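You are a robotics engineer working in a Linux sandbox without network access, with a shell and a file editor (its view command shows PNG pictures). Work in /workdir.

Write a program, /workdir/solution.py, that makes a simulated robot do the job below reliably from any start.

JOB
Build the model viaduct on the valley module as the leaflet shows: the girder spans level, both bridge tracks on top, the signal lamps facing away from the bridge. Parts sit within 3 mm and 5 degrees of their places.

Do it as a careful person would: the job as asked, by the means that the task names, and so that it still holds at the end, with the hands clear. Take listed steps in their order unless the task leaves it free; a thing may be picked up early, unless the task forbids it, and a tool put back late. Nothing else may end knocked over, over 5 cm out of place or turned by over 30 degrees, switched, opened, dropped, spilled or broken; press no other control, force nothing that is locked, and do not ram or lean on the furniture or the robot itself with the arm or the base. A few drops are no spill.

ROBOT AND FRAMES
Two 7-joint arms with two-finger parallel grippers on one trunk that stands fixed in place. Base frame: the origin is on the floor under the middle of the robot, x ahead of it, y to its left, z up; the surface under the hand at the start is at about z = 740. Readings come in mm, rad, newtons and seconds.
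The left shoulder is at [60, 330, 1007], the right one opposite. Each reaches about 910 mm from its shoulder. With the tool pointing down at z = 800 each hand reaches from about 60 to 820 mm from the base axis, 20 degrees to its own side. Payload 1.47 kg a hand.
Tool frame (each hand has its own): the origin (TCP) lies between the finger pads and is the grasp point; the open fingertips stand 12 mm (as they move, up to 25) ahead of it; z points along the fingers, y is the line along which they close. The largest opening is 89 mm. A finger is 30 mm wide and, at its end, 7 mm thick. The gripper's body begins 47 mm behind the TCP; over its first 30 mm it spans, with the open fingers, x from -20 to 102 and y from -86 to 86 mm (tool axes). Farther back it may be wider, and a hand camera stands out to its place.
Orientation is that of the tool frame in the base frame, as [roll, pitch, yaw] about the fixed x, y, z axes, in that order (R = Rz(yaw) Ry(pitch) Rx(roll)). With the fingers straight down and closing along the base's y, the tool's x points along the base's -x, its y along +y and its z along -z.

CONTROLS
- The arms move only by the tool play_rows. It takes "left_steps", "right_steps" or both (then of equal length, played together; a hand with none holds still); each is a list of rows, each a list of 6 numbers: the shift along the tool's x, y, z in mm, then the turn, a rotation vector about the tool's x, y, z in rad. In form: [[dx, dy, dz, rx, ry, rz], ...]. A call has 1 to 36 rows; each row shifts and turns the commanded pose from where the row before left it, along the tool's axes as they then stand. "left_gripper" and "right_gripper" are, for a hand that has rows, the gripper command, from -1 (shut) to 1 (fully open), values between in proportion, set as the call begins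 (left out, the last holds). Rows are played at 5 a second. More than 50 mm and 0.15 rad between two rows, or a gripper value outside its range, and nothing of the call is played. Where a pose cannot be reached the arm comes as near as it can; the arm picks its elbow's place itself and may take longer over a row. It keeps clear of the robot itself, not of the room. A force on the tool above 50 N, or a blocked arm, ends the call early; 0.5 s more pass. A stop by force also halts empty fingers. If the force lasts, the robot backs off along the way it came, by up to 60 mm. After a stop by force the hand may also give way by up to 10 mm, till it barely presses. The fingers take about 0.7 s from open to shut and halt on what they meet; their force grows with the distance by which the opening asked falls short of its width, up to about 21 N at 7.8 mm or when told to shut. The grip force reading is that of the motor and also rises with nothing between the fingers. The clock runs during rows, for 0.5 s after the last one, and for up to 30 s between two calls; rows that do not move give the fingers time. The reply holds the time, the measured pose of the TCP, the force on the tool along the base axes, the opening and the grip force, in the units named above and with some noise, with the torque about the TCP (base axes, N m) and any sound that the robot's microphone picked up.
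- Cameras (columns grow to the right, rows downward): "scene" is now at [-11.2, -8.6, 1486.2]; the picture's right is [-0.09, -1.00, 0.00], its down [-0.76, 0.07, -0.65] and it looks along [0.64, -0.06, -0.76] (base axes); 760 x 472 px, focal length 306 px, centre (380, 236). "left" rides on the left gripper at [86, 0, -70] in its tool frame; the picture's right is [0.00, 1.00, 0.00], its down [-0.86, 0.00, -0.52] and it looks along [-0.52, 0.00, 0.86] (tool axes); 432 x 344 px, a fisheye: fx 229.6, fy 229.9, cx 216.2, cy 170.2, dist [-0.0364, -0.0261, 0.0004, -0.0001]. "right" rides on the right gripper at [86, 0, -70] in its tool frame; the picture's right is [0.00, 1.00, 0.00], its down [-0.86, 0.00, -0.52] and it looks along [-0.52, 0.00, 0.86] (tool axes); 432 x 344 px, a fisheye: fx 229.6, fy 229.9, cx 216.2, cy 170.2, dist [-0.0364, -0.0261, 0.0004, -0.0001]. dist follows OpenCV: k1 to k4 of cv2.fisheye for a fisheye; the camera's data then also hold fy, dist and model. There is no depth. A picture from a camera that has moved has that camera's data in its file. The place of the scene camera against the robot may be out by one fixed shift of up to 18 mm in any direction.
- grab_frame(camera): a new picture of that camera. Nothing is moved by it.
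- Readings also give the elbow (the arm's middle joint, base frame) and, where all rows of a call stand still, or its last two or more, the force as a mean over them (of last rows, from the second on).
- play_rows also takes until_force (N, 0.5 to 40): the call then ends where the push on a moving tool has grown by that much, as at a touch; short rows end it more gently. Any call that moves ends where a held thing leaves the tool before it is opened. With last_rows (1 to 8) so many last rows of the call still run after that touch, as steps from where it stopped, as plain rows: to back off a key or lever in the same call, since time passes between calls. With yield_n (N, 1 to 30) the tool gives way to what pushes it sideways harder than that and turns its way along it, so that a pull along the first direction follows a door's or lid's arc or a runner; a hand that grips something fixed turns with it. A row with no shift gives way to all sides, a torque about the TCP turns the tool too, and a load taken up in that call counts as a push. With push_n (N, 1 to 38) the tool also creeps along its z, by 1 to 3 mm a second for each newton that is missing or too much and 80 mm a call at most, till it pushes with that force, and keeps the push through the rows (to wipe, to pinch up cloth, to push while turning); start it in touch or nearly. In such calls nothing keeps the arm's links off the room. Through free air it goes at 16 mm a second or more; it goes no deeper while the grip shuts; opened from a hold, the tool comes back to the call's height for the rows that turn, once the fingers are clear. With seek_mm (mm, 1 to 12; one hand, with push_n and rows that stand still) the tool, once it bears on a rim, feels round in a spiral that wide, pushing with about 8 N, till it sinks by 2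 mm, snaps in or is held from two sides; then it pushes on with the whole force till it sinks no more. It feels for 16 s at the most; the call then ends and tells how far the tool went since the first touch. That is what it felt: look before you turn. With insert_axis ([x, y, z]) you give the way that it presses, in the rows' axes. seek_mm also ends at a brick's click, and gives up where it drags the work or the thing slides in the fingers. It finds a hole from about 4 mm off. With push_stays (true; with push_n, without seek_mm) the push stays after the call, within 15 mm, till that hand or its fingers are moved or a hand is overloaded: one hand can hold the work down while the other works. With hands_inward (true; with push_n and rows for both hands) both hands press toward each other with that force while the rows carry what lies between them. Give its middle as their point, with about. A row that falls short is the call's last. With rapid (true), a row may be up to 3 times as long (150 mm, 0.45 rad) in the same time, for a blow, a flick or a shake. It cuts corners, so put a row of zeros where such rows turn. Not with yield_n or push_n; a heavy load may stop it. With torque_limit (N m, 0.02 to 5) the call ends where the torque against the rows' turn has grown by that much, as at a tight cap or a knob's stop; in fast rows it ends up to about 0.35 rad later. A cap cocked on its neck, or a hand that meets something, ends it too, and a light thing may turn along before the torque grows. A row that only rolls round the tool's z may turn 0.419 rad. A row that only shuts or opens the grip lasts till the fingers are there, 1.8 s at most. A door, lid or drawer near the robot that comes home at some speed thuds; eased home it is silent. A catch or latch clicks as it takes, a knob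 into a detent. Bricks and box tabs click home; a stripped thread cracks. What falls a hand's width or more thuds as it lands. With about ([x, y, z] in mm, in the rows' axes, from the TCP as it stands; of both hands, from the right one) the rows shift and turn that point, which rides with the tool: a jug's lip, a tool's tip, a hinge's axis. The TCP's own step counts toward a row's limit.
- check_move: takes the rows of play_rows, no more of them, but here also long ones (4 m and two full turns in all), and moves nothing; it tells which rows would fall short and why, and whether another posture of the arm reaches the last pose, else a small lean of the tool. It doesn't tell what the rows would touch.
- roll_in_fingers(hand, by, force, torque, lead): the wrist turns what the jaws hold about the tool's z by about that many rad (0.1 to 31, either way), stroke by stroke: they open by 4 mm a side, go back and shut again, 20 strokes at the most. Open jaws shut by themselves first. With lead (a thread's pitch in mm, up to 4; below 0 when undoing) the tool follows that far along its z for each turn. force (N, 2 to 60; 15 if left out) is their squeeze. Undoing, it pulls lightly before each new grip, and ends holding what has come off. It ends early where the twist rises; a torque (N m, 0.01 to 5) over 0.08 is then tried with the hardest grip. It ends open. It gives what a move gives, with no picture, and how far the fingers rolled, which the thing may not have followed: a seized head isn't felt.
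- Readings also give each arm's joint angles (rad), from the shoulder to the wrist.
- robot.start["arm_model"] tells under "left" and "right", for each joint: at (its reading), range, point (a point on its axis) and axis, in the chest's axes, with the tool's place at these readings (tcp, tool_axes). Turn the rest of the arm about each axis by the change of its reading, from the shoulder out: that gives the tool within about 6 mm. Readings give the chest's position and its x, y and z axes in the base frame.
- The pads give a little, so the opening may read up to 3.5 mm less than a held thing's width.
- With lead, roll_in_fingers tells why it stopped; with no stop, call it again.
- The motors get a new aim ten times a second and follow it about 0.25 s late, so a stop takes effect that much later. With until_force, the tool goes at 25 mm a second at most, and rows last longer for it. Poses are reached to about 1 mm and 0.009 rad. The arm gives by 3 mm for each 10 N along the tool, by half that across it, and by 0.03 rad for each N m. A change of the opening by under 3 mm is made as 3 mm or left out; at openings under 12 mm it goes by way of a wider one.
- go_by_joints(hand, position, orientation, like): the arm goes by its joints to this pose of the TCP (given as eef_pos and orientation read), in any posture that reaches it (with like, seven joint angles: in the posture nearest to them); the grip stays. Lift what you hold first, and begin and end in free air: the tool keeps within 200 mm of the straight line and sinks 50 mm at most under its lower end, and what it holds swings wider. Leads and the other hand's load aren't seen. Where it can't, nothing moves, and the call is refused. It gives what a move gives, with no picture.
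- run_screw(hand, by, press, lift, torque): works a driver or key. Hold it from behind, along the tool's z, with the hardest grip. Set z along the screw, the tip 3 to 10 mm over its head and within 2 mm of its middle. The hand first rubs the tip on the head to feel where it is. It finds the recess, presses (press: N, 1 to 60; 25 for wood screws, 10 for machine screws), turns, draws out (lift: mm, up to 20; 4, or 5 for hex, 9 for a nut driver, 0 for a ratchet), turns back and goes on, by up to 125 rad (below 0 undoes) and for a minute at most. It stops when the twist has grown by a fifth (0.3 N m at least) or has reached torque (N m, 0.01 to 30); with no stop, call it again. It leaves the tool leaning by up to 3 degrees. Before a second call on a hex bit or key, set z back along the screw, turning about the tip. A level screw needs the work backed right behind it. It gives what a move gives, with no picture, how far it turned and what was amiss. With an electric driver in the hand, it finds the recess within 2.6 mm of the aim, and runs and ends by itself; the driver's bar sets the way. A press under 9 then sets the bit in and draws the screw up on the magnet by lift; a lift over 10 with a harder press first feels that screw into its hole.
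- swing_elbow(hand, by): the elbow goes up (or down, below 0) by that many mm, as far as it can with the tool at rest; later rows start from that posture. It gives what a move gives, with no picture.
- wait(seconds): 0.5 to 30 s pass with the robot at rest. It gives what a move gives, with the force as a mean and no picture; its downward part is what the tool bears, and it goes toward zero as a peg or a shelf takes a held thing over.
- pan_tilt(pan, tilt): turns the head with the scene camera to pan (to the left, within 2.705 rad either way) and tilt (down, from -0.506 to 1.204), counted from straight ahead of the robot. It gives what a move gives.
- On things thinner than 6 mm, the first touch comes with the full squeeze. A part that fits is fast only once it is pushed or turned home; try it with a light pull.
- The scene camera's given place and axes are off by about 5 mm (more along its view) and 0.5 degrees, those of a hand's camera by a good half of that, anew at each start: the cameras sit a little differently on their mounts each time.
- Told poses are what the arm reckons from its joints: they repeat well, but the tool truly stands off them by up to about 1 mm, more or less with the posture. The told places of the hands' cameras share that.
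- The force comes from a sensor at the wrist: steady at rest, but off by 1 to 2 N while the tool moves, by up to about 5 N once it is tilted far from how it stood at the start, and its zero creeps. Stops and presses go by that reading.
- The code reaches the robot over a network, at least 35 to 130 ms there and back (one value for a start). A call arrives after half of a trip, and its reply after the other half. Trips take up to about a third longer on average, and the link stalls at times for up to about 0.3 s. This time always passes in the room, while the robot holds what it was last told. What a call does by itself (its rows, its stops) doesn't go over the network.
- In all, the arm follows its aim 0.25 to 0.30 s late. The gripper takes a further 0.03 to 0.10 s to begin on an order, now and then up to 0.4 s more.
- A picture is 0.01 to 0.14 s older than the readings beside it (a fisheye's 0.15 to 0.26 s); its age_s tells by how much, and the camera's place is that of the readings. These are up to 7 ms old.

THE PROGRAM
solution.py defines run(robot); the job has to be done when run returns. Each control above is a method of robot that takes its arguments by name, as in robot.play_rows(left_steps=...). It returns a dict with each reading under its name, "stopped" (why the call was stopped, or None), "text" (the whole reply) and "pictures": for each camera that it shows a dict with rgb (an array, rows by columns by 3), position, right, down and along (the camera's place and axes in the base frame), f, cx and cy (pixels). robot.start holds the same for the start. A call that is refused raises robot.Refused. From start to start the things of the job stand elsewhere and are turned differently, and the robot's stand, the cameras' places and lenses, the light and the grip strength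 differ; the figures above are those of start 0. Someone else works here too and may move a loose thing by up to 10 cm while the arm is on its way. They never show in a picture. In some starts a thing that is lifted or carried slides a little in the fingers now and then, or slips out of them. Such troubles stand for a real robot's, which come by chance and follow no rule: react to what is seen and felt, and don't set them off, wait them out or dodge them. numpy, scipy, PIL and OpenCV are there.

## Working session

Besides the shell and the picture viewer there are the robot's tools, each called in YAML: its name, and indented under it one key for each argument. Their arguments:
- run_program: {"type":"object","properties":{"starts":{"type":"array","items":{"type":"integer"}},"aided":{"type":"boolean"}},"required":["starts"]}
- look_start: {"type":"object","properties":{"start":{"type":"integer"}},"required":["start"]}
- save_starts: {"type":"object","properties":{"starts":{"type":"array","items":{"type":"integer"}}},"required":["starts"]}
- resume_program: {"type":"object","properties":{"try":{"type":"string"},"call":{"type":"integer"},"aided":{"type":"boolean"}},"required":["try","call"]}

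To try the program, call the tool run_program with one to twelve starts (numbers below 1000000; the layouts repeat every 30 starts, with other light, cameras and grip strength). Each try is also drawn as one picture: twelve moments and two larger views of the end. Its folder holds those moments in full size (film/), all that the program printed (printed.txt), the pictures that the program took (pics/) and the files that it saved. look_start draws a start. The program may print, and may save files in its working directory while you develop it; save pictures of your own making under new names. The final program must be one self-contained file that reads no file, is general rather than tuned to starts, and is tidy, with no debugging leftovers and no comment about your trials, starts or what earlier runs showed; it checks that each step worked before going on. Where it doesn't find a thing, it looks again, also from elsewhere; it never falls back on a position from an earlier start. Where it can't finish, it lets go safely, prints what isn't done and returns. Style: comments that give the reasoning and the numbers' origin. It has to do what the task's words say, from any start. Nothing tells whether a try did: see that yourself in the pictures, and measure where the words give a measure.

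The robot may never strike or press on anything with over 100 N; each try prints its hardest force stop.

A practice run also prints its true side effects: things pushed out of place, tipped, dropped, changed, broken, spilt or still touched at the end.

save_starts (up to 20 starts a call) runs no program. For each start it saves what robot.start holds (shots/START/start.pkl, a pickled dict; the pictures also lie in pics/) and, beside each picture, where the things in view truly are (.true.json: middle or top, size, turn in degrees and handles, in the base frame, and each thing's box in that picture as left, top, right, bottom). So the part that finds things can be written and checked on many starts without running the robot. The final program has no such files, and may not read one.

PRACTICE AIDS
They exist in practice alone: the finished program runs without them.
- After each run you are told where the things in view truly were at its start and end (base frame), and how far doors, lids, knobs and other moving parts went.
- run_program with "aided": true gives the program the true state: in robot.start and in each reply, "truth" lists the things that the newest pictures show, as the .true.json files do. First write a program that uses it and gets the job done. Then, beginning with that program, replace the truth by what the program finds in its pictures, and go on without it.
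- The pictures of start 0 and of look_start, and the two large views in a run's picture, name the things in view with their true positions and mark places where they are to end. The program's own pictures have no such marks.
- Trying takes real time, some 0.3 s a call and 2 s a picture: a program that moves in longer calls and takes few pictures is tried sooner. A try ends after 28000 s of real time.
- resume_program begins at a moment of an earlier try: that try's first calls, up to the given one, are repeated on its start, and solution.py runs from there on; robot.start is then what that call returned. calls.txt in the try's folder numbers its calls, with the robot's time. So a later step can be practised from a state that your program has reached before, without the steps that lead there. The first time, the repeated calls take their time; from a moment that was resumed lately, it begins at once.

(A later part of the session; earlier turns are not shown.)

run_program:
  starts: [42,43,44,45,46,47]

```text
start 42: the program ran to its end; ended at 1062 s after 668 calls; force stops 0; side effects: none; picture: runs/039_start42/film.png
truly, at the start (base frame, mm): short stone pier middle [766.0, -332.0, 774.0], turned -37.0 degrees; tall stone pier middle [468.0, 248.0, 790.0], turned 39.0 degrees; medium stone pier middle [742.0, 276.0, 782.0], turned -81.0 degrees; stone abutment middle [661.0, 233.0, 770.0], turned 176.0 degrees; bridge track middle [463.0, 79.0, 745.0], turned -94.0 degrees; track signal middle [551.0, 165.0, 781.0], turned 171.0 degrees; stone abutment middle [512.0, -318.0, 770.0], turned -79.0 degrees; bridge track middle [462.0, -166.0, 745.0], turned -87.0 degrees; track signal middle [561.0, -177.0, 781.0], turned -167.0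 degrees; girder span middle [553.0, 256.0, 750.0], turned 168.0 degrees; girder span middle [539.0, 21.0, 750.0], turned -73.0 degrees; girder span middle [520.0, -141.0, 750.0], turned -89.0 degrees; girder span middle [732.0, -417.0, 750.0], turned 119.0 degrees; valley module middle [647.0, -40.0, 808.0], turned -90.0 degrees
truly, at the end (base frame, mm): short stone pier middle [647.0, 48.0, 820.0], turned -90.0 degrees; tall stone pier middle [647.0, -40.0, 804.0], turned 90.0 degrees; medium stone pier middle [647.0, -128.0, 812.0], turned -90.0 degrees; stone abutment middle [647.0, 136.0, 842.0], turned 90.0 degrees; bridge track middle [648.0, 48.0, 868.0], turned 90.0 degrees; track signal middle [614.0, 169.0, 909.0], turned 91.0 degrees; stone abutment middle [647.0, -216.0, 842.0], turned -90.0 degrees; bridge track middle [648.0, -129.0, 868.0], turned -90.0 degrees; track signal middle [680.0, -250.0, 909.0], turned -91.0 degrees; girder span middle [647.0, 92.0, 858.0], turned 90.0 degrees; girder span middle [647.0, 4.0, 858.0], turned -90.0 degrees; girder span middle [648.0, -84.0, 858.0], turned -90.0 degrees; girder span middle [647.0, -172.0, 858.0], turned 90.0 degrees; green lead middle [364.0, -519.0, 743.0]; green plug middle [478.0, -490.0, 746.0], turned -90.0 degrees; green plug middle [478.0, -548.0, 746.0], turned -90.0 degrees
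the bridge track has been moved

start 43: the program ran to its end; ended at 918 s after 550 calls; force stops 0; side effects: none; picture: runs/039_start43/film.png
truly, at the start (base frame, mm): short stone pier middle [535.0, -304.0, 774.0], turned 67.0 degrees; tall stone pier middle [477.0, 209.0, 790.0], turned -156.0 degrees; medium stone pier middle [544.0, 237.0, 782.0], turned 10.0 degrees; stone abutment middle [663.0, 226.0, 770.0], turned -122.0 degrees; bridge track middle [418.0, 57.0, 745.0], turned -93.0 degrees; track signal middle [404.0, 200.0, 781.0], turned -173.0 degrees; stone abutment middle [498.0, -231.0, 770.0], turned 144.0 degrees; bridge track middle [430.0, -144.0, 745.0], turned -91.0 degrees; track signal middle [503.0, -353.0, 781.0], turned 153.0 degrees; girder span middle [481.0, 127.0, 750.0], turned 85.0 degrees; girder span middle [496.0, 9.0, 750.0], turned -92.0 degrees; girder span middle [508.0, -127.0, 750.0], turned -100.0 degrees; girder span middle [443.0, -379.0, 750.0], turned -59.0 degrees; green plug middle [428.0, -490.0, 746.0], turned -90.0 degrees; green plug middle [428.0, -548.0, 746.0], turned -90.0 degrees; green lead middle [314.0, -519.0, 743.0]
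truly, at the end (base frame, mm): short stone pier middle [517.0, -357.0, 758.0], turned 67.0 degrees; tall stone pier middle [477.0, 209.0, 790.0], turned -156.0 degrees; medium stone pier middle [544.0, 237.0, 782.0], turned 10.0 degrees; stone abutment middle [597.0, 136.0, 842.0], turned 90.0 degrees; bridge track middle [418.0, 57.0, 745.0], turned -93.0 degrees; track signal middle [404.0, 200.0, 781.0], turned -173.0 degrees; stone abutment middle [519.0, -269.0, 752.0], turned -78.0 degrees; bridge track middle [429.0, -142.0, 745.0], turned -92.0 degrees; track signal middle [486.0, -400.0, 747.0], turned 166.0 degrees; girder span middle [481.0, 127.0, 750.0], turned 85.0 degrees; girder span middle [496.0, 9.0, 750.0], turned -92.0 degrees; girder span middle [508.0, -127.0, 750.0], turned -100.0 degrees; girder span middle [442.0, -380.0, 750.0], turned -62.0 degrees; valley module middle [597.0, -40.0, 808.0], turned -90.0 degrees; viaduct leaflet middle [732.0, -40.0, 885.0], turned -90.0 degrees; wheelset middle [480.0, 461.0, 754.0], turned -90.0 degrees
the abutment slipped out of the fingers
the abutment slipped out of the fingers
not found: signal
it')
                             ^^^^^^^^^^^^^^^^^^^^^^^^^^^^^^^^^^^^
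RuntimeError: dev time limit

start 44: the program ran to its end; ended at 878 s after 578 calls; force stops 0; side effects: none; picture: runs/039_start44/film.png
truly, at the start (base frame, mm): short stone pier middle [497.0, -385.0, 774.0], turned 49.0 degrees; tall stone pier middle [775.0, 241.0, 790.0], turned 58.0 degrees; medium stone pier middle [683.0, 332.0, 782.0], turned 34.0 degrees; stone abutment middle [476.0, 248.0, 770.0], turned 58.0 degrees; bridge track middle [465.0, 80.0, 745.0], turned 75.0 degrees; track signal middle [513.0, 200.0, 781.0], turned -162.0 degrees; stone abutment middle [702.0, -348.0, 770.0], turned 35.0 degrees; bridge track middle [475.0, -112.0, 745.0], turned 89.0 degrees; track signal middle [532.0, -311.0, 781.0], turned -169.0 degrees; girder span middle [589.0, 245.0, 750.0], turned -140.0 degrees; girder span middle [554.0, -6.0, 750.0], turned -74.0 degrees; girder span middle [540.0, -200.0, 750.0], turned -93.0 degrees; girder span middle [587.0, -367.0, 750.0], turned 168.0 degrees; valley module middle [647.0, -40.0, 808.0], turned -90.0 degrees; green plug middle [478.0, -490.0, 746.0], turned -90.0 degrees; wheelset middle [530.0, 374.0, 754.0], turned -90.0 degrees
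truly, at the end (base frame, mm): short stone pier middle [647.0, 47.0, 820.0], turned 90.0 degrees; tall stone pier middle [647.0, -40.0, 804.0], turned 90.0 degrees; medium stone pier middle [647.0, -128.0, 812.0], turned 90.0 degrees; stone abutment middle [647.0, 136.0, 842.0], turned 90.0 degrees; bridge track middle [648.0, 48.0, 868.0], turned 90.0 degrees; track signal middle [614.0, 169.0, 909.0], turned 90.0 degrees; stone abutment middle [647.0, -216.0, 842.0], turned -90.0 degrees; bridge track middle [647.0, -129.0, 868.0], turned 90.0 degrees; track signal middle [680.0, -250.0, 909.0], turned -89.0 degrees; girder span middle [647.0, 91.0, 858.0], turned -90.0 degrees; girder span middle [647.0, 4.0, 858.0], turned -90.0 degrees; girder span middle [647.0, -84.0, 858.0], turned -90.0 degrees; girder span middle [647.0, -173.0, 858.0], turned 90.0 degrees; green lead middle [364.0, -519.0, 743.0]; green plug middle [478.0, -490.0, 746.0], turned -90.0 degrees; green plug middle [478.0, -548.0, 746.0], turned -90.0 degrees

start 45: the program ran to its end; ended at 1082 s after 688 calls; force stops 0; side effects: none; picture: runs/039_start45/film.png
truly, at the start (base frame, mm): short stone pier middle [549.0, -385.0, 774.0], turned 72.0 degrees; tall stone pier middle [798.0, 262.0, 790.0], turned -146.0 degrees; medium stone pier middle [691.0, 346.0, 782.0], turned -96.0 degrees; stone abutment middle [697.0, 221.0, 770.0], turned -76.0 degrees; bridge track middle [488.0, 72.0, 745.0], turned -82.0 degrees; track signal middle [526.0, 188.0, 781.0], turned 171.0 degrees; stone abutment middle [489.0, -369.0, 770.0], turned 64.0 degrees; bridge track middle [507.0, -150.0, 745.0], turned 101.0 degrees; track signal middle [611.0, -365.0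, 781.0], turned -167.0 degrees; girder span middle [532.0, 277.0, 750.0], turned -82.0 degrees; girder span middle [558.0, 47.0, 750.0], turned -87.0 degrees; girder span middle [562.0, -303.0, 750.0], turned -97.0 degrees; girder span middle [735.0, -331.0, 750.0], turned 43.0 degrees; valley module middle [647.0, -40.0, 808.0], turned -90.0 degrees; green plug middle [478.0, -490.0, 746.0], turned -90.0 degrees; green lead middle [364.0, -519.0, 743.0]
truly, at the end (base frame, mm): short stone pier middle [647.0, 48.0, 820.0], turned -90.0 degrees; tall stone pier middle [647.0, -40.0, 804.0], turned -90.0 degrees; medium stone pier middle [647.0, -128.0, 812.0], turned -90.0 degrees; stone abutment middle [647.0, 136.0, 842.0], turned 90.0 degrees; bridge track middle [647.0, 48.0, 868.0], turned -90.0 degrees; track signal middle [614.0, 169.0, 909.0], turned 91.0 degrees; stone abutment middle [647.0, -216.0, 842.0], turned -90.0 degrees; bridge track middle [648.0, -129.0, 868.0], turned 90.0 degrees; track signal middle [680.0, -249.0, 909.0], turned -90.0 degrees; girder span middle [647.0, 91.0, 858.0], turned -90.0 degrees; girder span middle [647.0, 4.0, 858.0], turned -90.0 degrees; girder span middle [647.0, -84.0, 858.0], turned -90.0 degrees; girder span middle [648.0, -172.0, 858.0], turned 90.0 degrees; green lead middle [364.0, -519.0, 743.0]; green plug middle [478.0, -490.0, 746.0], turned -90.0 degrees; green plug middle [478.0, -548.0, 746.0], turned -90.0 degrees
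the girder span has been moved

start 46: the program ran to its end; ended at 993 s after 676 calls; force stops 0; side effects: none; picture: runs/039_start46/film.png
truly, at the start (base frame, mm): short stone pier middle [522.0, -241.0, 774.0], turned 164.0 degrees; tall stone pier middle [712.0, 296.0, 790.0], turned -76.0 degrees; medium stone pier middle [532.0, 103.0, 782.0], turned -136.0 degrees; stone abutment middle [644.0, 189.0, 770.0], turned -110.0 degrees; bridge track middle [474.0, 28.0, 745.0], turned -91.0 degrees; track signal middle [590.0, 170.0, 781.0], turned 179.0 degrees; stone abutment middle [485.0, -442.0, 770.0], turned -76.0 degrees; bridge track middle [466.0, -179.0, 745.0], turned -91.0 degrees; track signal middle [495.0, -307.0, 781.0], turned -179.0 degrees; girder span middle [531.0, 189.0, 750.0], turned 93.0 degrees; girder span middle [559.0, -15.0, 750.0], turned -81.0 degrees; girder span middle [564.0, -131.0, 750.0], turned -93.0 degrees; girder span middle [647.0, -398.0, 750.0], turned -124.0 degrees; green plug middle [478.0, -540.0, 746.0], turned -90.0 degrees; green lead middle [364.0, -569.0, 743.0]; green plug middle [478.0, -598.0, 746.0], turned -90.0 degrees
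truly, at the end (base frame, mm): short stone pier middle [647.0, -2.0, 820.0], turned -90.0 degrees; tall stone pier middle [647.0, -90.0, 804.0], turned -90.0 degrees; medium stone pier middle [647.0, -178.0, 812.0], turned -90.0 degrees; stone abutment middle [647.0, 86.0, 842.0], turned 90.0 degrees; bridge track middle [647.0, -2.0, 868.0], turned 90.0 degrees; track signal middle [614.0, 118.0, 909.0], turned 90.0 degrees; stone abutment middle [647.0, -266.0, 842.0], turned -91.0 degrees; bridge track middle [648.0, -179.0, 868.0], turned -90.0 degrees; track signal middle [680.0, -299.0, 909.0], turned -92.0 degrees; girder span middle [647.0, 41.0, 858.0], turned 90.0 degrees; girder span middle [647.0, -46.0, 858.0], turned -90.0 degrees; girder span middle [648.0, -134.0, 858.0], turned -90.0 degrees; girder span middle [647.0, -222.0, 858.0], turned -90.0 degrees; green lead middle [364.0, -569.0, 743.0]; green plug middle [478.0, -540.0, 746.0], turned -90.0 degrees; wheelset middle [530.0, 456.0, 754.0], turned -90.0 degrees
the bridge track slipped out of the fingers

start 47: the program ran to its end; ended at 860 s after 567 calls; force stops 0; side effects: none; picture: runs/039_start47/film.png
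truly, at the start (base frame, mm): short stone pier middle [425.0, -384.0, 774.0], turned 61.0 degrees; tall stone pier middle [567.0, 191.0, 790.0], turned -108.0 degrees; medium stone pier middle [665.0, 187.0, 782.0], turned -81.0 degrees; stone abutment middle [444.0, 264.0, 770.0], turned 32.0 degrees; bridge track middle [409.0, 5.0, 745.0], turned -88.0 degrees; track signal middle [509.0, 171.0, 781.0], turned 173.0 degrees; stone abutment middle [713.0, -376.0, 770.0], turned 6.0 degrees; bridge track middle [416.0, -205.0, 745.0], turned 81.0 degrees; track signal middle [496.0, -384.0, 781.0], turned 162.0 degrees; girder span middle [470.0, 75.0, 750.0], turned -79.0 degrees; girder span middle [510.0, -40.0, 750.0], turned -81.0 degrees; girder span middle [484.0, -184.0, 750.0], turned -77.0 degrees; girder span middle [645.0, -414.0, 750.0], turned 123.0 degrees; green plug middle [428.0, -540.0, 746.0], turned -90.0 degrees; valley module middle [597.0, -90.0, 808.0], turned -90.0 degrees; green plug middle [428.0, -598.0, 746.0], turned -90.0 degrees
truly, at the end (base frame, mm): short stone pier middle [597.0, -2.0, 820.0], turned 90.0 degrees; tall stone pier middle [597.0, -90.0, 804.0], turned -90.0 degrees; medium stone pier middle [597.0, -179.0, 812.0], turned -90.0 degrees; stone abutment middle [597.0, 86.0, 842.0], turned 90.0 degrees; bridge track middle [597.0, -1.0, 868.0], turned -90.0 degrees; track signal middle [564.0, 119.0, 909.0], turned 90.0 degrees; stone abutment middle [597.0, -266.0, 842.0], turned -90.0 degrees; bridge track middle [598.0, -179.0, 868.0], turned 90.0 degrees; track signal middle [630.0, -300.0, 909.0], turned -90.0 degrees; girder span middle [597.0, 42.0, 858.0], turned -90.0 degrees; girder span middle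 [597.0, -46.0, 858.0], turned -90.0 degrees; girder span middle [597.0, -134.0, 858.0], turned -90.0 degrees; girder span middle [597.0, -222.0, 858.0], turned 90.0 degrees; green lead middle [314.0, -569.0, 743.0]; green plug middle [428.0, -540.0, 746.0], turned -90.0 degrees; wheelset middle [480.0, 456.0, 754.0], turned -90.0 degrees
```

```bash
cd /workdir && ls && wc -l src/* && python3 notes.py 039_start43 | head -150
```

```text
ba.py
ba0.pkl
cal0.pkl
cases.pkl
dev.py
dims.py
dims_fing.py
dims_mod.py
dims_parts.py
e1.py
ed.py
fin.py
held.pkl
kin.py
lay.pkl
lay.py
lib0.py
me.py
mk.py
mkres.py
mv.py
notes.py
o0
o1
of
of2
of3
om
pics
runs
sh.py
shots
sigwall.pkl
solution.py
src
src_v1
src_v2
src_v3
src_v4
start0
stats.py
t1.py
t10.py
t11.py
t12.py
t13.py
t14.py
t15.py
t16.py
t17.py
t18.py
t18s.py
t19.py
t2.py
t20.py
t21.py
t21.sh
t22.py
t23.py
t24.py
t25.py
t26.py
t27.py
t28.py
t29.py
t3.py
t30.py
t31.py
t32.py
t33.py
t34.py
t35.py
t4.py
t5.py
t6.py
t7.py
t8.py
t9.py
tp.py
tr.py
v
variants.txt
vz.py
x_collect.py
x_dev.py
x_drop.py
x_lat.py
x_res.py
x_t.py
x_wall.py
   188 src/a_geom.py
   212 src/b_shapes.py
   139 src/c_view.py
   114 src/d_room.py
   182 src/e_move.py
   393 src/f_find.py
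   248 src/g_plan.py
   218 src/h_look.py
   278 src/i_job.py
  1972 total
start43: <S > abul38/10#21 SLID['-0.3 0.9 -4.4'] abur38/0T#29 <the abutment slipped out of the fingers#32> <S abu0.75[0.0,-1.0,-0.0] 0.74> abur24/45T#54 . <the abutment slipped out of the fingers#63> <S sho0.81[-1.0,-0.0,0.3] abu0.76[-1.0,0.0,0.0] sig0.54[0.4,0.9,-0.1] sig0.66[-0.0,-1.0,-0.0] sig0.52 sig0.48[0.0,1.0,-0.0] P P P P P P P P P P P P 0.74 0.64 0.47 0.47 0.58 0.53 0.42 0.39 0.40 0.41> <not found: signal#133> <S sho0.82[-1.0,-0.0,0.2]> <Traceback (most recent call last):>
```

```bash
cd /workdir && cat src/h_look.py src/i_job.py
```

```text
# ---------------------------------------------------------------- keeping track of where things are

# Where the left hand's camera stands for a survey, in the module's frame, and which way it looks; the
# right hand's views are their mirror images. Together they show every part of the table from several sides.
SURVEY = [((-260, 60, 250), 0), ((-250, 290, 250), 0), ((-60, 320, 250), 0), ((-75, 60, 215), 0), ((-130, 10, 250), 90),
          ((0, 0, 220), 90), ((-10, 190, 270), 90), ((-110, 430, 250), 270), ((20, 410, 250), 270), ((0, 130, 220), 270)]


class Watcher(Mover):
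    def __init__(self, robot):
        super().__init__(robot)
        self.module = None
        self.parts = []         # those that lie at known places
        self.failures = []      # the tool's poses and openings with which taking or dragging a part failed
        self.doubted = []       # places at which a part once seemed to be gone; they are not doubted twice
        self.stale = True       # whether the table has to be surveyed before the next move

    def solids(self, but=None):
        return [(MODULE, self.module), *[(part.kind.shape, part.where) for part in self.parts if part is not but]]

    def built(self, but=None):
        return [(MODULE, self.module), *[(part.kind.shape, part.where) for part in self.parts
                                         if part.step is not None and part is not but]]

    def seat_of(self, step):
        _, at, degrees = STEPS[step]
        return self.module @ pose(at) @ turn_z(degrees)

    def enter(self, part, where):
        """Takes a measured pose for a part's place, and tells from it whether the part is built in or stands on the table."""
        kind, part.step = part.kind, None
        for step, degrees in itertools.product(range(len(STEPS)), kind.turns):
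            seat = self.seat_of(step) @ turn_z(degrees)
            shift, turn = gap(seat @ pose(kind.middle), where @ pose(kind.middle))
            # The job allows 3 mm and 5 degrees. Sockets, pins and girders hold a part that is down within 3 degrees,
            # which is finer than it can be measured on a signal; an end that has caught stands 4.5 mm high or more.
            ends = apply(where, [(x, 0, 0) for x in (kind.low[0], kind.high[0])])[:, 2] - seat[2, 3]
            if STEPS[step][0] is kind and shift < 2.8 and turn < 15 and where[2, 2] > np.cos(np.radians(4.5)) and ends.max() < 2.2:
                part.where, part.step = seat, step
                return
        if stands(where):
            where = on_table(*where[:2, 3], np.degrees(np.arctan2(where[1, 0], where[0, 0])))
        height = height_of(kind.corners, where)
        part.where = shifted(where, (0, 0, -height * (height < 1.5)))

    def viewpoint(self, hand, camera, heading):
        """A pose with the fingers down and the camera at a place, facing about the heading; None if there is none in easy reach."""
        poses = [camera @ pose((0, 0, higher)) @ turn_z(heading + more * hand.side) @ DOWN @ pose(-MOUNT[:3, 3])
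                 for higher in (0, 40, 80) for more in (0, 15, -15, 30, -30, 45)]
        joints = hand.inverse(poses)
        good = (joints[:, 2] == 0) & (joints[:, 6] < 2.2) & (self.relief.room(self.cloud(hand), poses) >= 8)
        return poses[good.argmax()] if good.any() else None

    def views_round(self, point, above, count, views=(), but=None):
        """Adds close pictures of a place to those given till there are so many, from sides as far apart as can be reached."""
        views, others, options = list(views), self.solids(but), []
        for hand, heading in itertools.product(self.hands, range(0, 360, 30)):
            poses = [pose(point + (0, 0, above + up)) @ turn_z(heading) @ pose((-back, 0, 0)) @ DOWN
                     for up, back in ((0, -10), (35, 0), (10, 55), (70, 0), (45, 70), (110, 0), (60, 130))]
            for rank, (tool, joints) in enumerate(zip(poses, hand.inverse(poses))):
                if (joints[2] == 0 and self.relief.room(gripper_cloud(89), tool, floor=20)[0] >= 10 and not any(
                        solid.hides(apply(inv(place) @ tool, MOUNT[:3, 3]), apply(inv(place), [point]), -1)[0] for solid, place in others)):
                    options.append((hand, tool, joints, rank))
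                    break

        def worth(option):
            hand, tool, joints, rank = option
            apart = min([gap(view.tool, tool)[1] for view in views] + [90 if count < 3 else 180])
            return apart - 6 * rank - 30 * hand.parked - 3 * np.abs(joints - self.read(hand, 'joint angles')).max()

        while len(views) < count and options:
            hand, tool, _, _ = options.pop(max(range(len(options)), key=lambda i: worth(options[i])))
            if self.opening(hand) < 85:
                self.fingers(hand, 89)
            self.travel(hand, tool)
            views.append(self.look(hand))
            # The arm's small errors move its camera; what stands fast round the place shows by how much.
            views[-1].place = inv(site_shift(views[-1], pose(point), self.built(but))) @ views[-1].place
        return views

    def examine(self, part, least):
        """Measures a part's pose from close by, and gives the pictures. With less than the least support it counts as lost."""
        self.relief = relief_of(self.module, self.parts)
        above = apply(part.where, part.kind.corners)[:, 2].max() - part.middle[2] + 45
        views, guess, step = [], part.where, part.step
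        for count, enough in ((2, SURE), (4, least)):
            views = self.views_round(apply(guess, part.kind.middle), above, count, views, part)
            where, support = measure(part.kind, guess, views, self.solids(but=part), ANYHOW)
            D = inv(guess @ pose(part.kind.middle)) @ where @ pose(part.kind.middle)
            note('left', D[:3, 3], np.degrees(turn_of(D)), support)
            self.enter(part, where)
            # One that still seems to sit where it was built in needs less proof: another may lie on it.
            if len(views) > 1 and support > enough - 0.08 * (step is not None and part.step == step):
                return views
        self.parts.remove(part)
        return views

    def locate_module(self):
        """Finds the module from the head, then closely from a hand above it."""
        for hand in self.hands:
            self.travel(hand, hand.parking)
        for (pan, tilt), hand in zip(((-0.1, 0.88), (0.15, 0.8), (-0.35, 0.95), (-0.1, 0.7)), self.hands[::-1] * 2):
            self.call('pan_tilt', pan=pan, tilt=tilt)
            self.call('wait', seconds=0.5)
            scene = View(self.robot.grab_frame(camera='scene')['pictures']['scene'])
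            rough, support = find_module(scene, on_table(600, 0, 0), 250, 10)
            self.relief = relief_of(rough, self.parts)
            if support < 0.5 or (where := self.viewpoint(hand, rough @ pose((-206, 0, 330)), 0)) is None:
                continue
            self.travel(hand, where)
            view = self.look(hand)
            module, support = calibrate([view], find_module(view, rough, 40, 4)[0])
            note('module', module[:2, 3], turn_of(module)[2], support)
            if support > 0.65:
                return module
            self.travel(hand, hand.parking)
        raise Trouble('the valley module was not found')

    def overview(self):
        """Pictures of the whole table from both hands; they also fix the module's pose and the cameras' own errors."""
        if self.module is None:
            self.module = self.locate_module()
        # Until the parts are found, one may stand anywhere on the table.
        self.relief = Relief(self.module, [*self.solids(), (Solid([*BENCH, block(215, 430, (0, 102))]), self.module)])
        views = []
        for hand in self.hands:
            self.fingers(hand, 89)
            for (x, y, z), heading in SURVEY:
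                where = self.viewpoint(hand, self.module @ pose((x, y * hand.side, z)), heading * hand.side)
                if where is not None:
                    self.travel(hand, where)
                    views.append(self.look(hand))
        self.module, support = calibrate(views, self.module, self.solids()[1:])
        note('survey', len(views), self.module[:2, 3], turn_of(self.module)[2], support)
        if support < 0.6:
            self.module = None
            raise Trouble('the module is no longer where it was')
        return views

    def check_built(self, views):
        """Makes sure that what was built in still sits right; what the views leave in doubt is looked at closely."""
        for part in [part for part in self.parts if part.step is not None]:
            others, step = self.solids(but=part), part.step
            where, support = refine(part.kind, part.where, nearest_views(views, part.middle, others[:1]), others, ANYHOW / 2)
            self.enter(part, where)
            note('built', part.kind.name, gap(self.seat_of(step), where), support, part.step == step)
            if part.step != step or support < 0.5:
                part.where, part.step = self.seat_of(step), step
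                views += self.examine(part, 0.54)

    def open_steps(self):
        return sorted(set(range(len(STEPS))) - {part.step for part in self.parts})

    def missing(self):
        return collections.Counter(kind for kind, _, _ in STEPS) - collections.Counter(part.kind for part in self.parts)

    def find_missing(self, views, least):
        """Searches the views for the missing parts and measures the doubtful ones. Gives places that may hold more."""
        # A part falls into a seat only from above it, which is once what it rests on is there.
        steps = self.open_steps()
        seats = [(STEPS[step][0], self.seat_of(step)) for step in steps if step < 5 or step > 10 or steps[0] >= (5 if step < 9 else 9)]
        finds, places = search(views, self.module, self.missing(), self.solids(), seats, self.last_held)
        found = [Part(find.kind, find.where) for find in finds]
        self.parts += found
        for part, find in zip(found, finds):
            note('found', find.kind.name, find.support, find.where[:3, 3], find.where[2, :3])
            if find.support < SURE or not stands(find.where):
                views += self.examine(part, least)
        return places

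    def survey(self):
        """Finds the loose parts and checks those built in. While any is missing, it looks closely at likely places."""
        self.parts = [part for part in self.parts if part.step is not None]
        views, visited = self.overview(), []
        for part in self.parts:
            part.where = self.seat_of(part.step)
        # A part that fits only so-so is taken for found once a search with close views has nothing better.
        for least in (SURE, 0.58, 0.55, 0.53):
            places = self.find_missing(views, least) if self.missing() else []
            if least == SURE:
                self.check_built(views)
            self.relief = relief_of(self.module, self.parts)
            fresh = (place for place in places if all(np.linalg.norm(place - other) > 50 for other in visited))
            for place in itertools.islice(fresh, 3 if self.missing() else 0):
                note('place', place)
                visited.append(place)
                views += self.views_round(place, 105, 3)
        if self.missing():
            raise Trouble('not found: ' + ', '.join(kind.name for kind in self.missing().elements()))
        self.stale = False

    def confirm(self, part, view):
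        """Whether a part still shows where it is thought to be; if it stands on the table, its pose is made more exact."""
        where, support = refine(part.kind, part.where, [view], self.solids(but=part), STANDING / 2, (3, 2, 1.5))
        note('confirm', part.kind.name, gap(part.where, where), support)
        if support > 0.5 and stands(part.where):
            part.where = where
        return support > 0.38

    def check_neighbours(self, view, around):
        """Makes sure that the loose parts near a place haven't been moved, as far as the view shows them."""
        for part in self.parts:
            if (part.step is not None or np.linalg.norm(part.where[:2, 3] - around[:2, 3]) > 180
                    or any(np.linalg.norm(part.middle - place) < 3 for place in self.doubted)):
                continue
            shape = part.kind.shape
            sighting = Sighting(view, shape, part.where, lambda x: inv(view.place) @ shifted(part.where, (*x, 0)), self.solids(but=part))
            # Most edges of a track's sleepers are hidden from any side.
            if len(sighting.points) > (0.12 if part.kind is TRACK else 0.3) * len(shape.points):
                support = fit([sighting], (1, 1), (2, 1.5))[1]
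                note('near', part.kind.name, support)
                if support < 0.38:
                    self.stale = True
                    self.doubted.append(part.middle)
                    view.hand.balks.append(part.middle)
                    raise Trouble(f'the {part.kind.name} has been moved')


# ---------------------------------------------------------------- the job

def track_entry(place, module):
    """The poses by which a track goes into its seat.

    Both tracks together have under 2 mm of play between the abutments. So the outer end goes down
    first, 3 mm short, and slides up to the abutment; then the inner end, 12 mm higher so far, follows.
    """
    out = np.sign(place[:3, 0] @ (place - module)[:3, 3])
    end = pose((out * TRACK.high[0], 0, 0))
    return [place @ end @ pose((out * on, 0, up)) @ turn_y(out * degrees) @ inv(end)
            for on, up, degrees in ((-3, 11, 4), (-3, 1, 4), (1, 1, 4), (1, 1, 0), (1, -1.5, 0))]


class Builder(Watcher):

    # ------------------------------------------------------------ taking a part

    def approach(self, move):
        """Brings the fingers down round a part, or to just over it."""
        hand, part, grip = move.hand, move.part, move.grip
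        self.relief = relief_of(self.module, self.parts)
        self.fingers(hand, grip.opening)
        tips = height_of(gripper_cloud(grip.opening), part.where @ grip.onset)
        close = apply(part.where, part.kind.corners)[:, 2].max() - TABLE + 12 - tips
        # Someone may move the part while the arm is on its way, so it is looked at from high up and again from close by.
        high = max(40, CARRY - tips, close)
        self.travel(hand, shifted(part.where @ grip.onset, (0, 0, high)))
        view = self.look(hand)
        self.check_neighbours(view, part.where)
        self.stale = not self.confirm(part, view)
        if not self.stale and high > close + 13:
            self.stale = bool(self.lower(hand, shifted(part.where @ grip.onset, (0, 0, close)), step=8.0))
            self.stale |= not self.confirm(part, self.look(hand))
        if self.stale:
            raise Trouble(f'the {part.kind.name} has been moved')
        # Until the part is in the hand or has moved, this try counts as failed.
        self.stale = True
        self.failures.append((part.where @ grip.onset, grip.opening))
        self.lower(hand, part.where @ grip.onset, step=4.0, until_force=6)
        # The fingertips go to within 2 mm of what is under them, so a touch at the very end does no harm.
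        if (self.tool(hand) - part.where @ grip.onset)[2, 3] > (2.5 if grip.width else 6):
            note('met', (self.tool(hand) - part.where @ grip.onset)[:3, 3], self.read(hand, 'wrist_force'), self.read(hand, 'moment') * 1000, self.reading['stopped'])
            raise Trouble(f'the fingers met something beside the {part.kind.name}')

    def drag(self, move):
        """Presses on a part with the fingertips and slides it along; they cling better than the table does."""
        hand, part = move.hand, move.part
        self.approach(move)
        self.lower(hand, shifted(self.commanded(hand), (0, 0, -8)), step=1.2, until_force=3)
        start, shift = self.tool(hand), (move.goal - part.where)[:3, 3]
        # It goes in stretches, and ends where the part meets something or is no longer under the fingertips.
        for stretch in [0 * shift] + [shift / 5] * 5:
            stopped = self.slide(hand, shifted(self.tool(hand), stretch), step=4.0, push_n=6, insert_axis=(-start[2, :3]).tolist())
            if stopped or np.linalg.norm(self.read(hand, 'wrist_force')[:2]) > 10 or (start - self.tool(hand))[2, 3] > 12:
                break
            hand.aim = None
        note('dragged', (self.tool(hand) - start)[:3, 3], shift, self.read(hand, 'wrist_force'))
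        part.where = shifted(part.where, (self.tool(hand) - start)[:3, 3] * (1, 1, 0) - 2 * unit(shift))
        self.draw_up(hand)
        self.examine(part, 0.56)
        if part not in self.parts or np.linalg.norm(part.middle - apply(move.goal, part.kind.middle)) > np.linalg.norm(shift) / 2:
            raise Trouble(f'the {part.kind.name} did not follow the fingers')
        self.failures.pop()
        self.stale = False

    def pick(self, move):
        hand, part, grip = move.hand, move.part, move.grip
        self.approach(move)
        dx, _, dz = (inv(part.where @ grip.onset) @ self.tool(hand))[:3, 3]
        self.fingers(hand, 0)
        note('shut', self.read(hand, 'width'), self.read(hand, 'gripper_force'), self.read(hand, 'wrist_force'))
        if not max(1.0, grip.width - 3.6) < self.read(hand, 'width') < min(grip.width + 5, grip.opening - 2):
            self.fingers(hand, grip.opening)
            raise Trouble(f'the fingers did not close on the {part.kind.name}')
        self.parts.remove(part)
        self.failures.pop()
        self.relief, self.stale = relief_of(self.module, self.parts), False
        hand.part, hand.hold, hand.grip = part, inv(grip.tool @ pose((dx, 0, dz))), grip
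        hand.width, hand.looks, hand.balks, part.step = self.read(hand, 'width'), None, [], None
        self.sight(hand)
        if stopped := self.rise(hand, max(40, CARRY - height_of(part.kind.cloud, part.where))):
            raise Trouble(f'lifting the {part.kind.name}: {stopped}')

    # ------------------------------------------------------------ setting a part down

    def sight(self, hand):
        """Looks at the held part. Gives the picture and the hold as it appears there."""
        view, kind = self.look(hand), hand.part.kind
        hold, support, slid = find_in_hand(kind, hand.hold, hand.looks, view, self.solids())
        note('hold', (inv(hand.hold) @ hold)[:3, 3], np.degrees(turn_of(inv(hand.hold) @ hold)), support, 'SLID' * slid)
        hand.hold, hand.looks = hold if slid else hand.hold, looks_of(kind, view.tool @ hold, view)
        view.in_front.append((kind.shape, view.tool @ hold))
        return view, hold

    def line_up(self, hand, goal, seated, height):
        """Holds the part square at a height over its place. Gives that place, and the tool's pose that would set it there."""
        for _ in range(3):
            (view, hold), place = self.sight(hand), goal
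            if seated:
                place = site_shift(view, goal, self.built()) @ goal
            else:
                self.check_neighbours(view, goal)
            tool, held = place @ inv(hold), self.tool(hand) @ hold
            room = self.relief.room(gripper_cloud(release_opening(hand.grip)), tool)[0]
            if (room < 0 or np.isnan(hand.inverse(tool)[0, 0])) and len(hand.balks) < 3:
                hand.balks.append(goal[:3, 3])
                raise Trouble(f'the {hand.part.kind.name} has slid too far in the fingers')
            off = inv(place) @ held
            # The arm ignores turns under 0.009 rad, so small ones are left: what counts is where the part's foot lands.
            askew = np.abs(turn_of(off))
            note('off', off[:3, 3], turn_of(off) * 1000)
            if np.linalg.norm((held - place)[:2, 3]) < 4 and askew.max() < 0.02 and askew[2] * hand.part.kind.high[0] < 0.5:
                tool[:3, :3], tool[:3, 3] = self.commanded(hand)[:3, :3], self.tool(hand)[:3, 3] + place[:3, 3] - held[:3, 3]
                break
            # A wider swing out and back gets the arm to make even a small turn.
            over = shifted(place, (0, 0, height))
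            self.slide(hand, shifted(over, (0, 0, 3)) @ turn_z(1.2) @ inv(hold), over @ inv(hold), step=6.0)
        return place, tool

    def seat(self, hand, goal):
        """Lowers the held part into its seat from pause to pause. Where it catches, it tries again a little to the side."""
        kind = hand.part.kind
        heights = (approach_height(kind, goal), *kind.pauses, -1.5)
        self.travel(hand, shifted(goal @ inv(hand.hold), (0, 0, heights[0])))
        for upper, lower in zip(heights, heights[1:]):
            # The hand's camera judges worst along the pads, so most tries go that way.
            for along, across in ((0, 0), (1, 0), (-1, 0), (0, 0.9), (0, -0.9), (2.2, 0), (-2.2, 0), (0, 0)):
                place, tool = self.line_up(hand, goal, True, upper)
                aside = across * tool[:3, 1] + along * np.cross(tool[:3, 1], Z)
                way = track_entry(place, self.module) if kind is TRACK and lower < 0 else [shifted(place, (0, 0, lower))]
                stopped = self.lower(hand, *[shifted(p @ inv(place) @ tool, aside) for p in way], step=1.2 if upper < 32 else 4.0, until_force=8)
                above = self.tool(hand)[2, 3] - tool[2, 3]
                note('down', lower, (self.tool(hand) - tool)[:3, 3], bool(stopped), self.read(hand, 'wrist_force'), self.read(hand, 'moment') * 1000)
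                # A part that has caught stands at least 4.7 mm high, the depth of a track's keel.
                if above < max(3.2, lower + 2.5):
                    break
                self.rise(hand, max(3, upper - above))
            else:
                self.stale = True
                raise Trouble(f'the {kind.name} does not go in')

    def stand(self, hand, goal):
        """Lowers the held part till it bears on the table."""
        self.travel(hand, shifted(goal @ inv(hand.hold), (0, 0, CARRY)))
        _, tool = self.line_up(hand, goal, False, CARRY)
        if not self.lower(hand, shifted(tool, (0, 0, 12)), step=4.0, until_force=5):
            self.lower(hand, shifted(tool, (0, 0, -2)), step=1.2, until_force=5)
        note('down', (self.tool(hand) - tool)[:3, 3])
        if self.tool(hand)[2, 3] > tool[2, 3] + 5 and len(hand.balks) < 3:
            hand.balks.append(goal[:3, 3])
            self.stale = True
            raise Trouble(f'something lies where the {hand.part.kind.name} was to stand')

    def draw_up(self, hand):
        self.rise(hand, max(40, CARRY - height_of(self.cloud(hand), self.tool(hand))))

    def set_down(self, hand, goal, seated):
        """Brings the held part to its place, lets go and looks whether it stands there."""
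        part = hand.part
        (self.seat if seated else self.stand)(hand, goal)
        hand.part, part.where = None, goal
        self.fingers(hand, release_opening(hand.grip))
        self.draw_up(hand)
        self.parts.append(part)
        self.examine(part, 0.56)
        if part not in self.parts:
            raise Trouble(f'the {part.kind.name} did not stay where it was put')
        if seated and part.step is None:
            raise Trouble(f'the {part.kind.name} does not sit right')

    # ------------------------------------------------------------ the leaflet's steps

    def ways(self, part, seat, without=()):
        """The best move that brings a part toward a seat, or with no seat out of the way. Makeshifts are tried last."""
        best = Move(np.inf)
        for bold in (False, True):
            planner = Planner(self, part, without, bold)
            best = cheapest([best, planner.to_table(avoid=[part.middle]) if seat is None else planner.toward(seat)])
            if best.cost < 8:
                return best
        return cheapest([best, planner.drag()])

    def plan(self, step):
        """The next move toward a step: with a part that goes there, or with another that is in the way."""
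        kind, seat = STEPS[step][0], self.seat_of(step)
        # A part that lies astray comes first; otherwise seats and parts both go from left to right.
        loose = sorted((part for part in self.parts if part.kind is kind and part.step is None),
                       key=lambda part: (stands(part.where), -part.where[1, 3]))
        for part in loose:
            others = [other for other in self.parts if other is not part]
            on_top = lying_over(kind, part.where, others) + lying_over(kind, seat, others)
            move = self.ways(max(on_top, key=lambda other: other.middle[2]), None) if on_top else self.ways(part, seat)
            if np.isfinite(move.cost):
                return move
        for part in loose:
            def distance(other):
                return min(other.kind.hull.distance(apply(inv(other.where), [part.middle, seat[:3, 3]])))

            # The nearest neighbours are taken away, as few as will do.
            near = sorted((other for other in self.parts if other is not part and distance(other) < 130), key=distance)
            for without in [[other] for other in near] + [near[:count] for count in range(2, len(near) + 1)]:
                if np.isfinite(self.ways(part, seat, without).cost):
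                    top = without[0]
                    while on_top := lying_over(top.kind, top.where, [other for other in self.parts if other.middle[2] > top.middle[2]]):
                        top = on_top[0]
                    if np.isfinite((move := self.ways(top, None)).cost):
                        return move
        self.stale = True
        raise Trouble(f'no {kind.name} lies within reach')

    def recover(self):
        """Leaves the hands empty and clear after a trouble: what is still held is set down on the table."""
        self.call('wait', seconds=1.0)
        for hand in self.hands:
            if height_of(self.cloud(hand), self.tool(hand)) < 160:
                self.draw_up(hand)
            if hand.part is not None:
                # With no better place, it goes back to where it came from.
                goal = Planner(self, hand.part).to_table(avoid=hand.balks).goal
                self.set_down(hand, hand.part.where if goal is None else goal, False)

    def advance(self):
        """Makes one move toward the first open step."""
        move = self.plan(self.open_steps()[0])
        note('MOVE', move.part.kind.name, move.hand.name, move.cost, move.grip.width, np.degrees(np.arccos(-(move.part.where @ move.grip.tool)[2, 2].clip(-1, 1))), move.seated, self.reading['clock'])
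        if move.grip.width:
            self.pick(move)
            self.set_down(move.hand, move.goal, move.seated)
        else:
            self.drag(move)
        # A fallen part may have leant on the one that was taken away.
        for part in list(self.parts):
            if part.step is None and part is not move.part and not stands(part.where):
                self.examine(part, 0.56)

    def build(self):
        """Takes the steps in their order and surveys the finished viaduct once more. Gives up where a trouble keeps coming back."""
        troubles, troubled = collections.Counter(), False
        for _ in range(80):
            try:
                if troubled:
                    self.recover()
                    troubled = False
                if self.stale or self.missing():
                    self.survey()
                if not self.open_steps():
                    return
                self.advance()
                self.stale |= not self.open_steps()
            except Trouble as trouble:
                print(trouble)
                troubled, key = True, (str(trouble), len(self.open_steps()))
                troubles[key] += 1
                if troubles[key] > 3:
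                    return

    def withdraw(self):
        """Sets down what is still held and parks both arms."""
        for _ in range(5):
            try:
                if any(hand.part for hand in self.hands):
                    self.recover()
                for hand in self.hands:
                    self.travel(hand, hand.parking)
                return
            except Trouble as trouble:
                print(trouble)


def run(robot):
    builder = Builder(robot)
    builder.build()
    builder.withdraw()
    for step in builder.open_steps():
        print(f'Not done: step {step + 1} ({STEPS[step][0].name}).')
```

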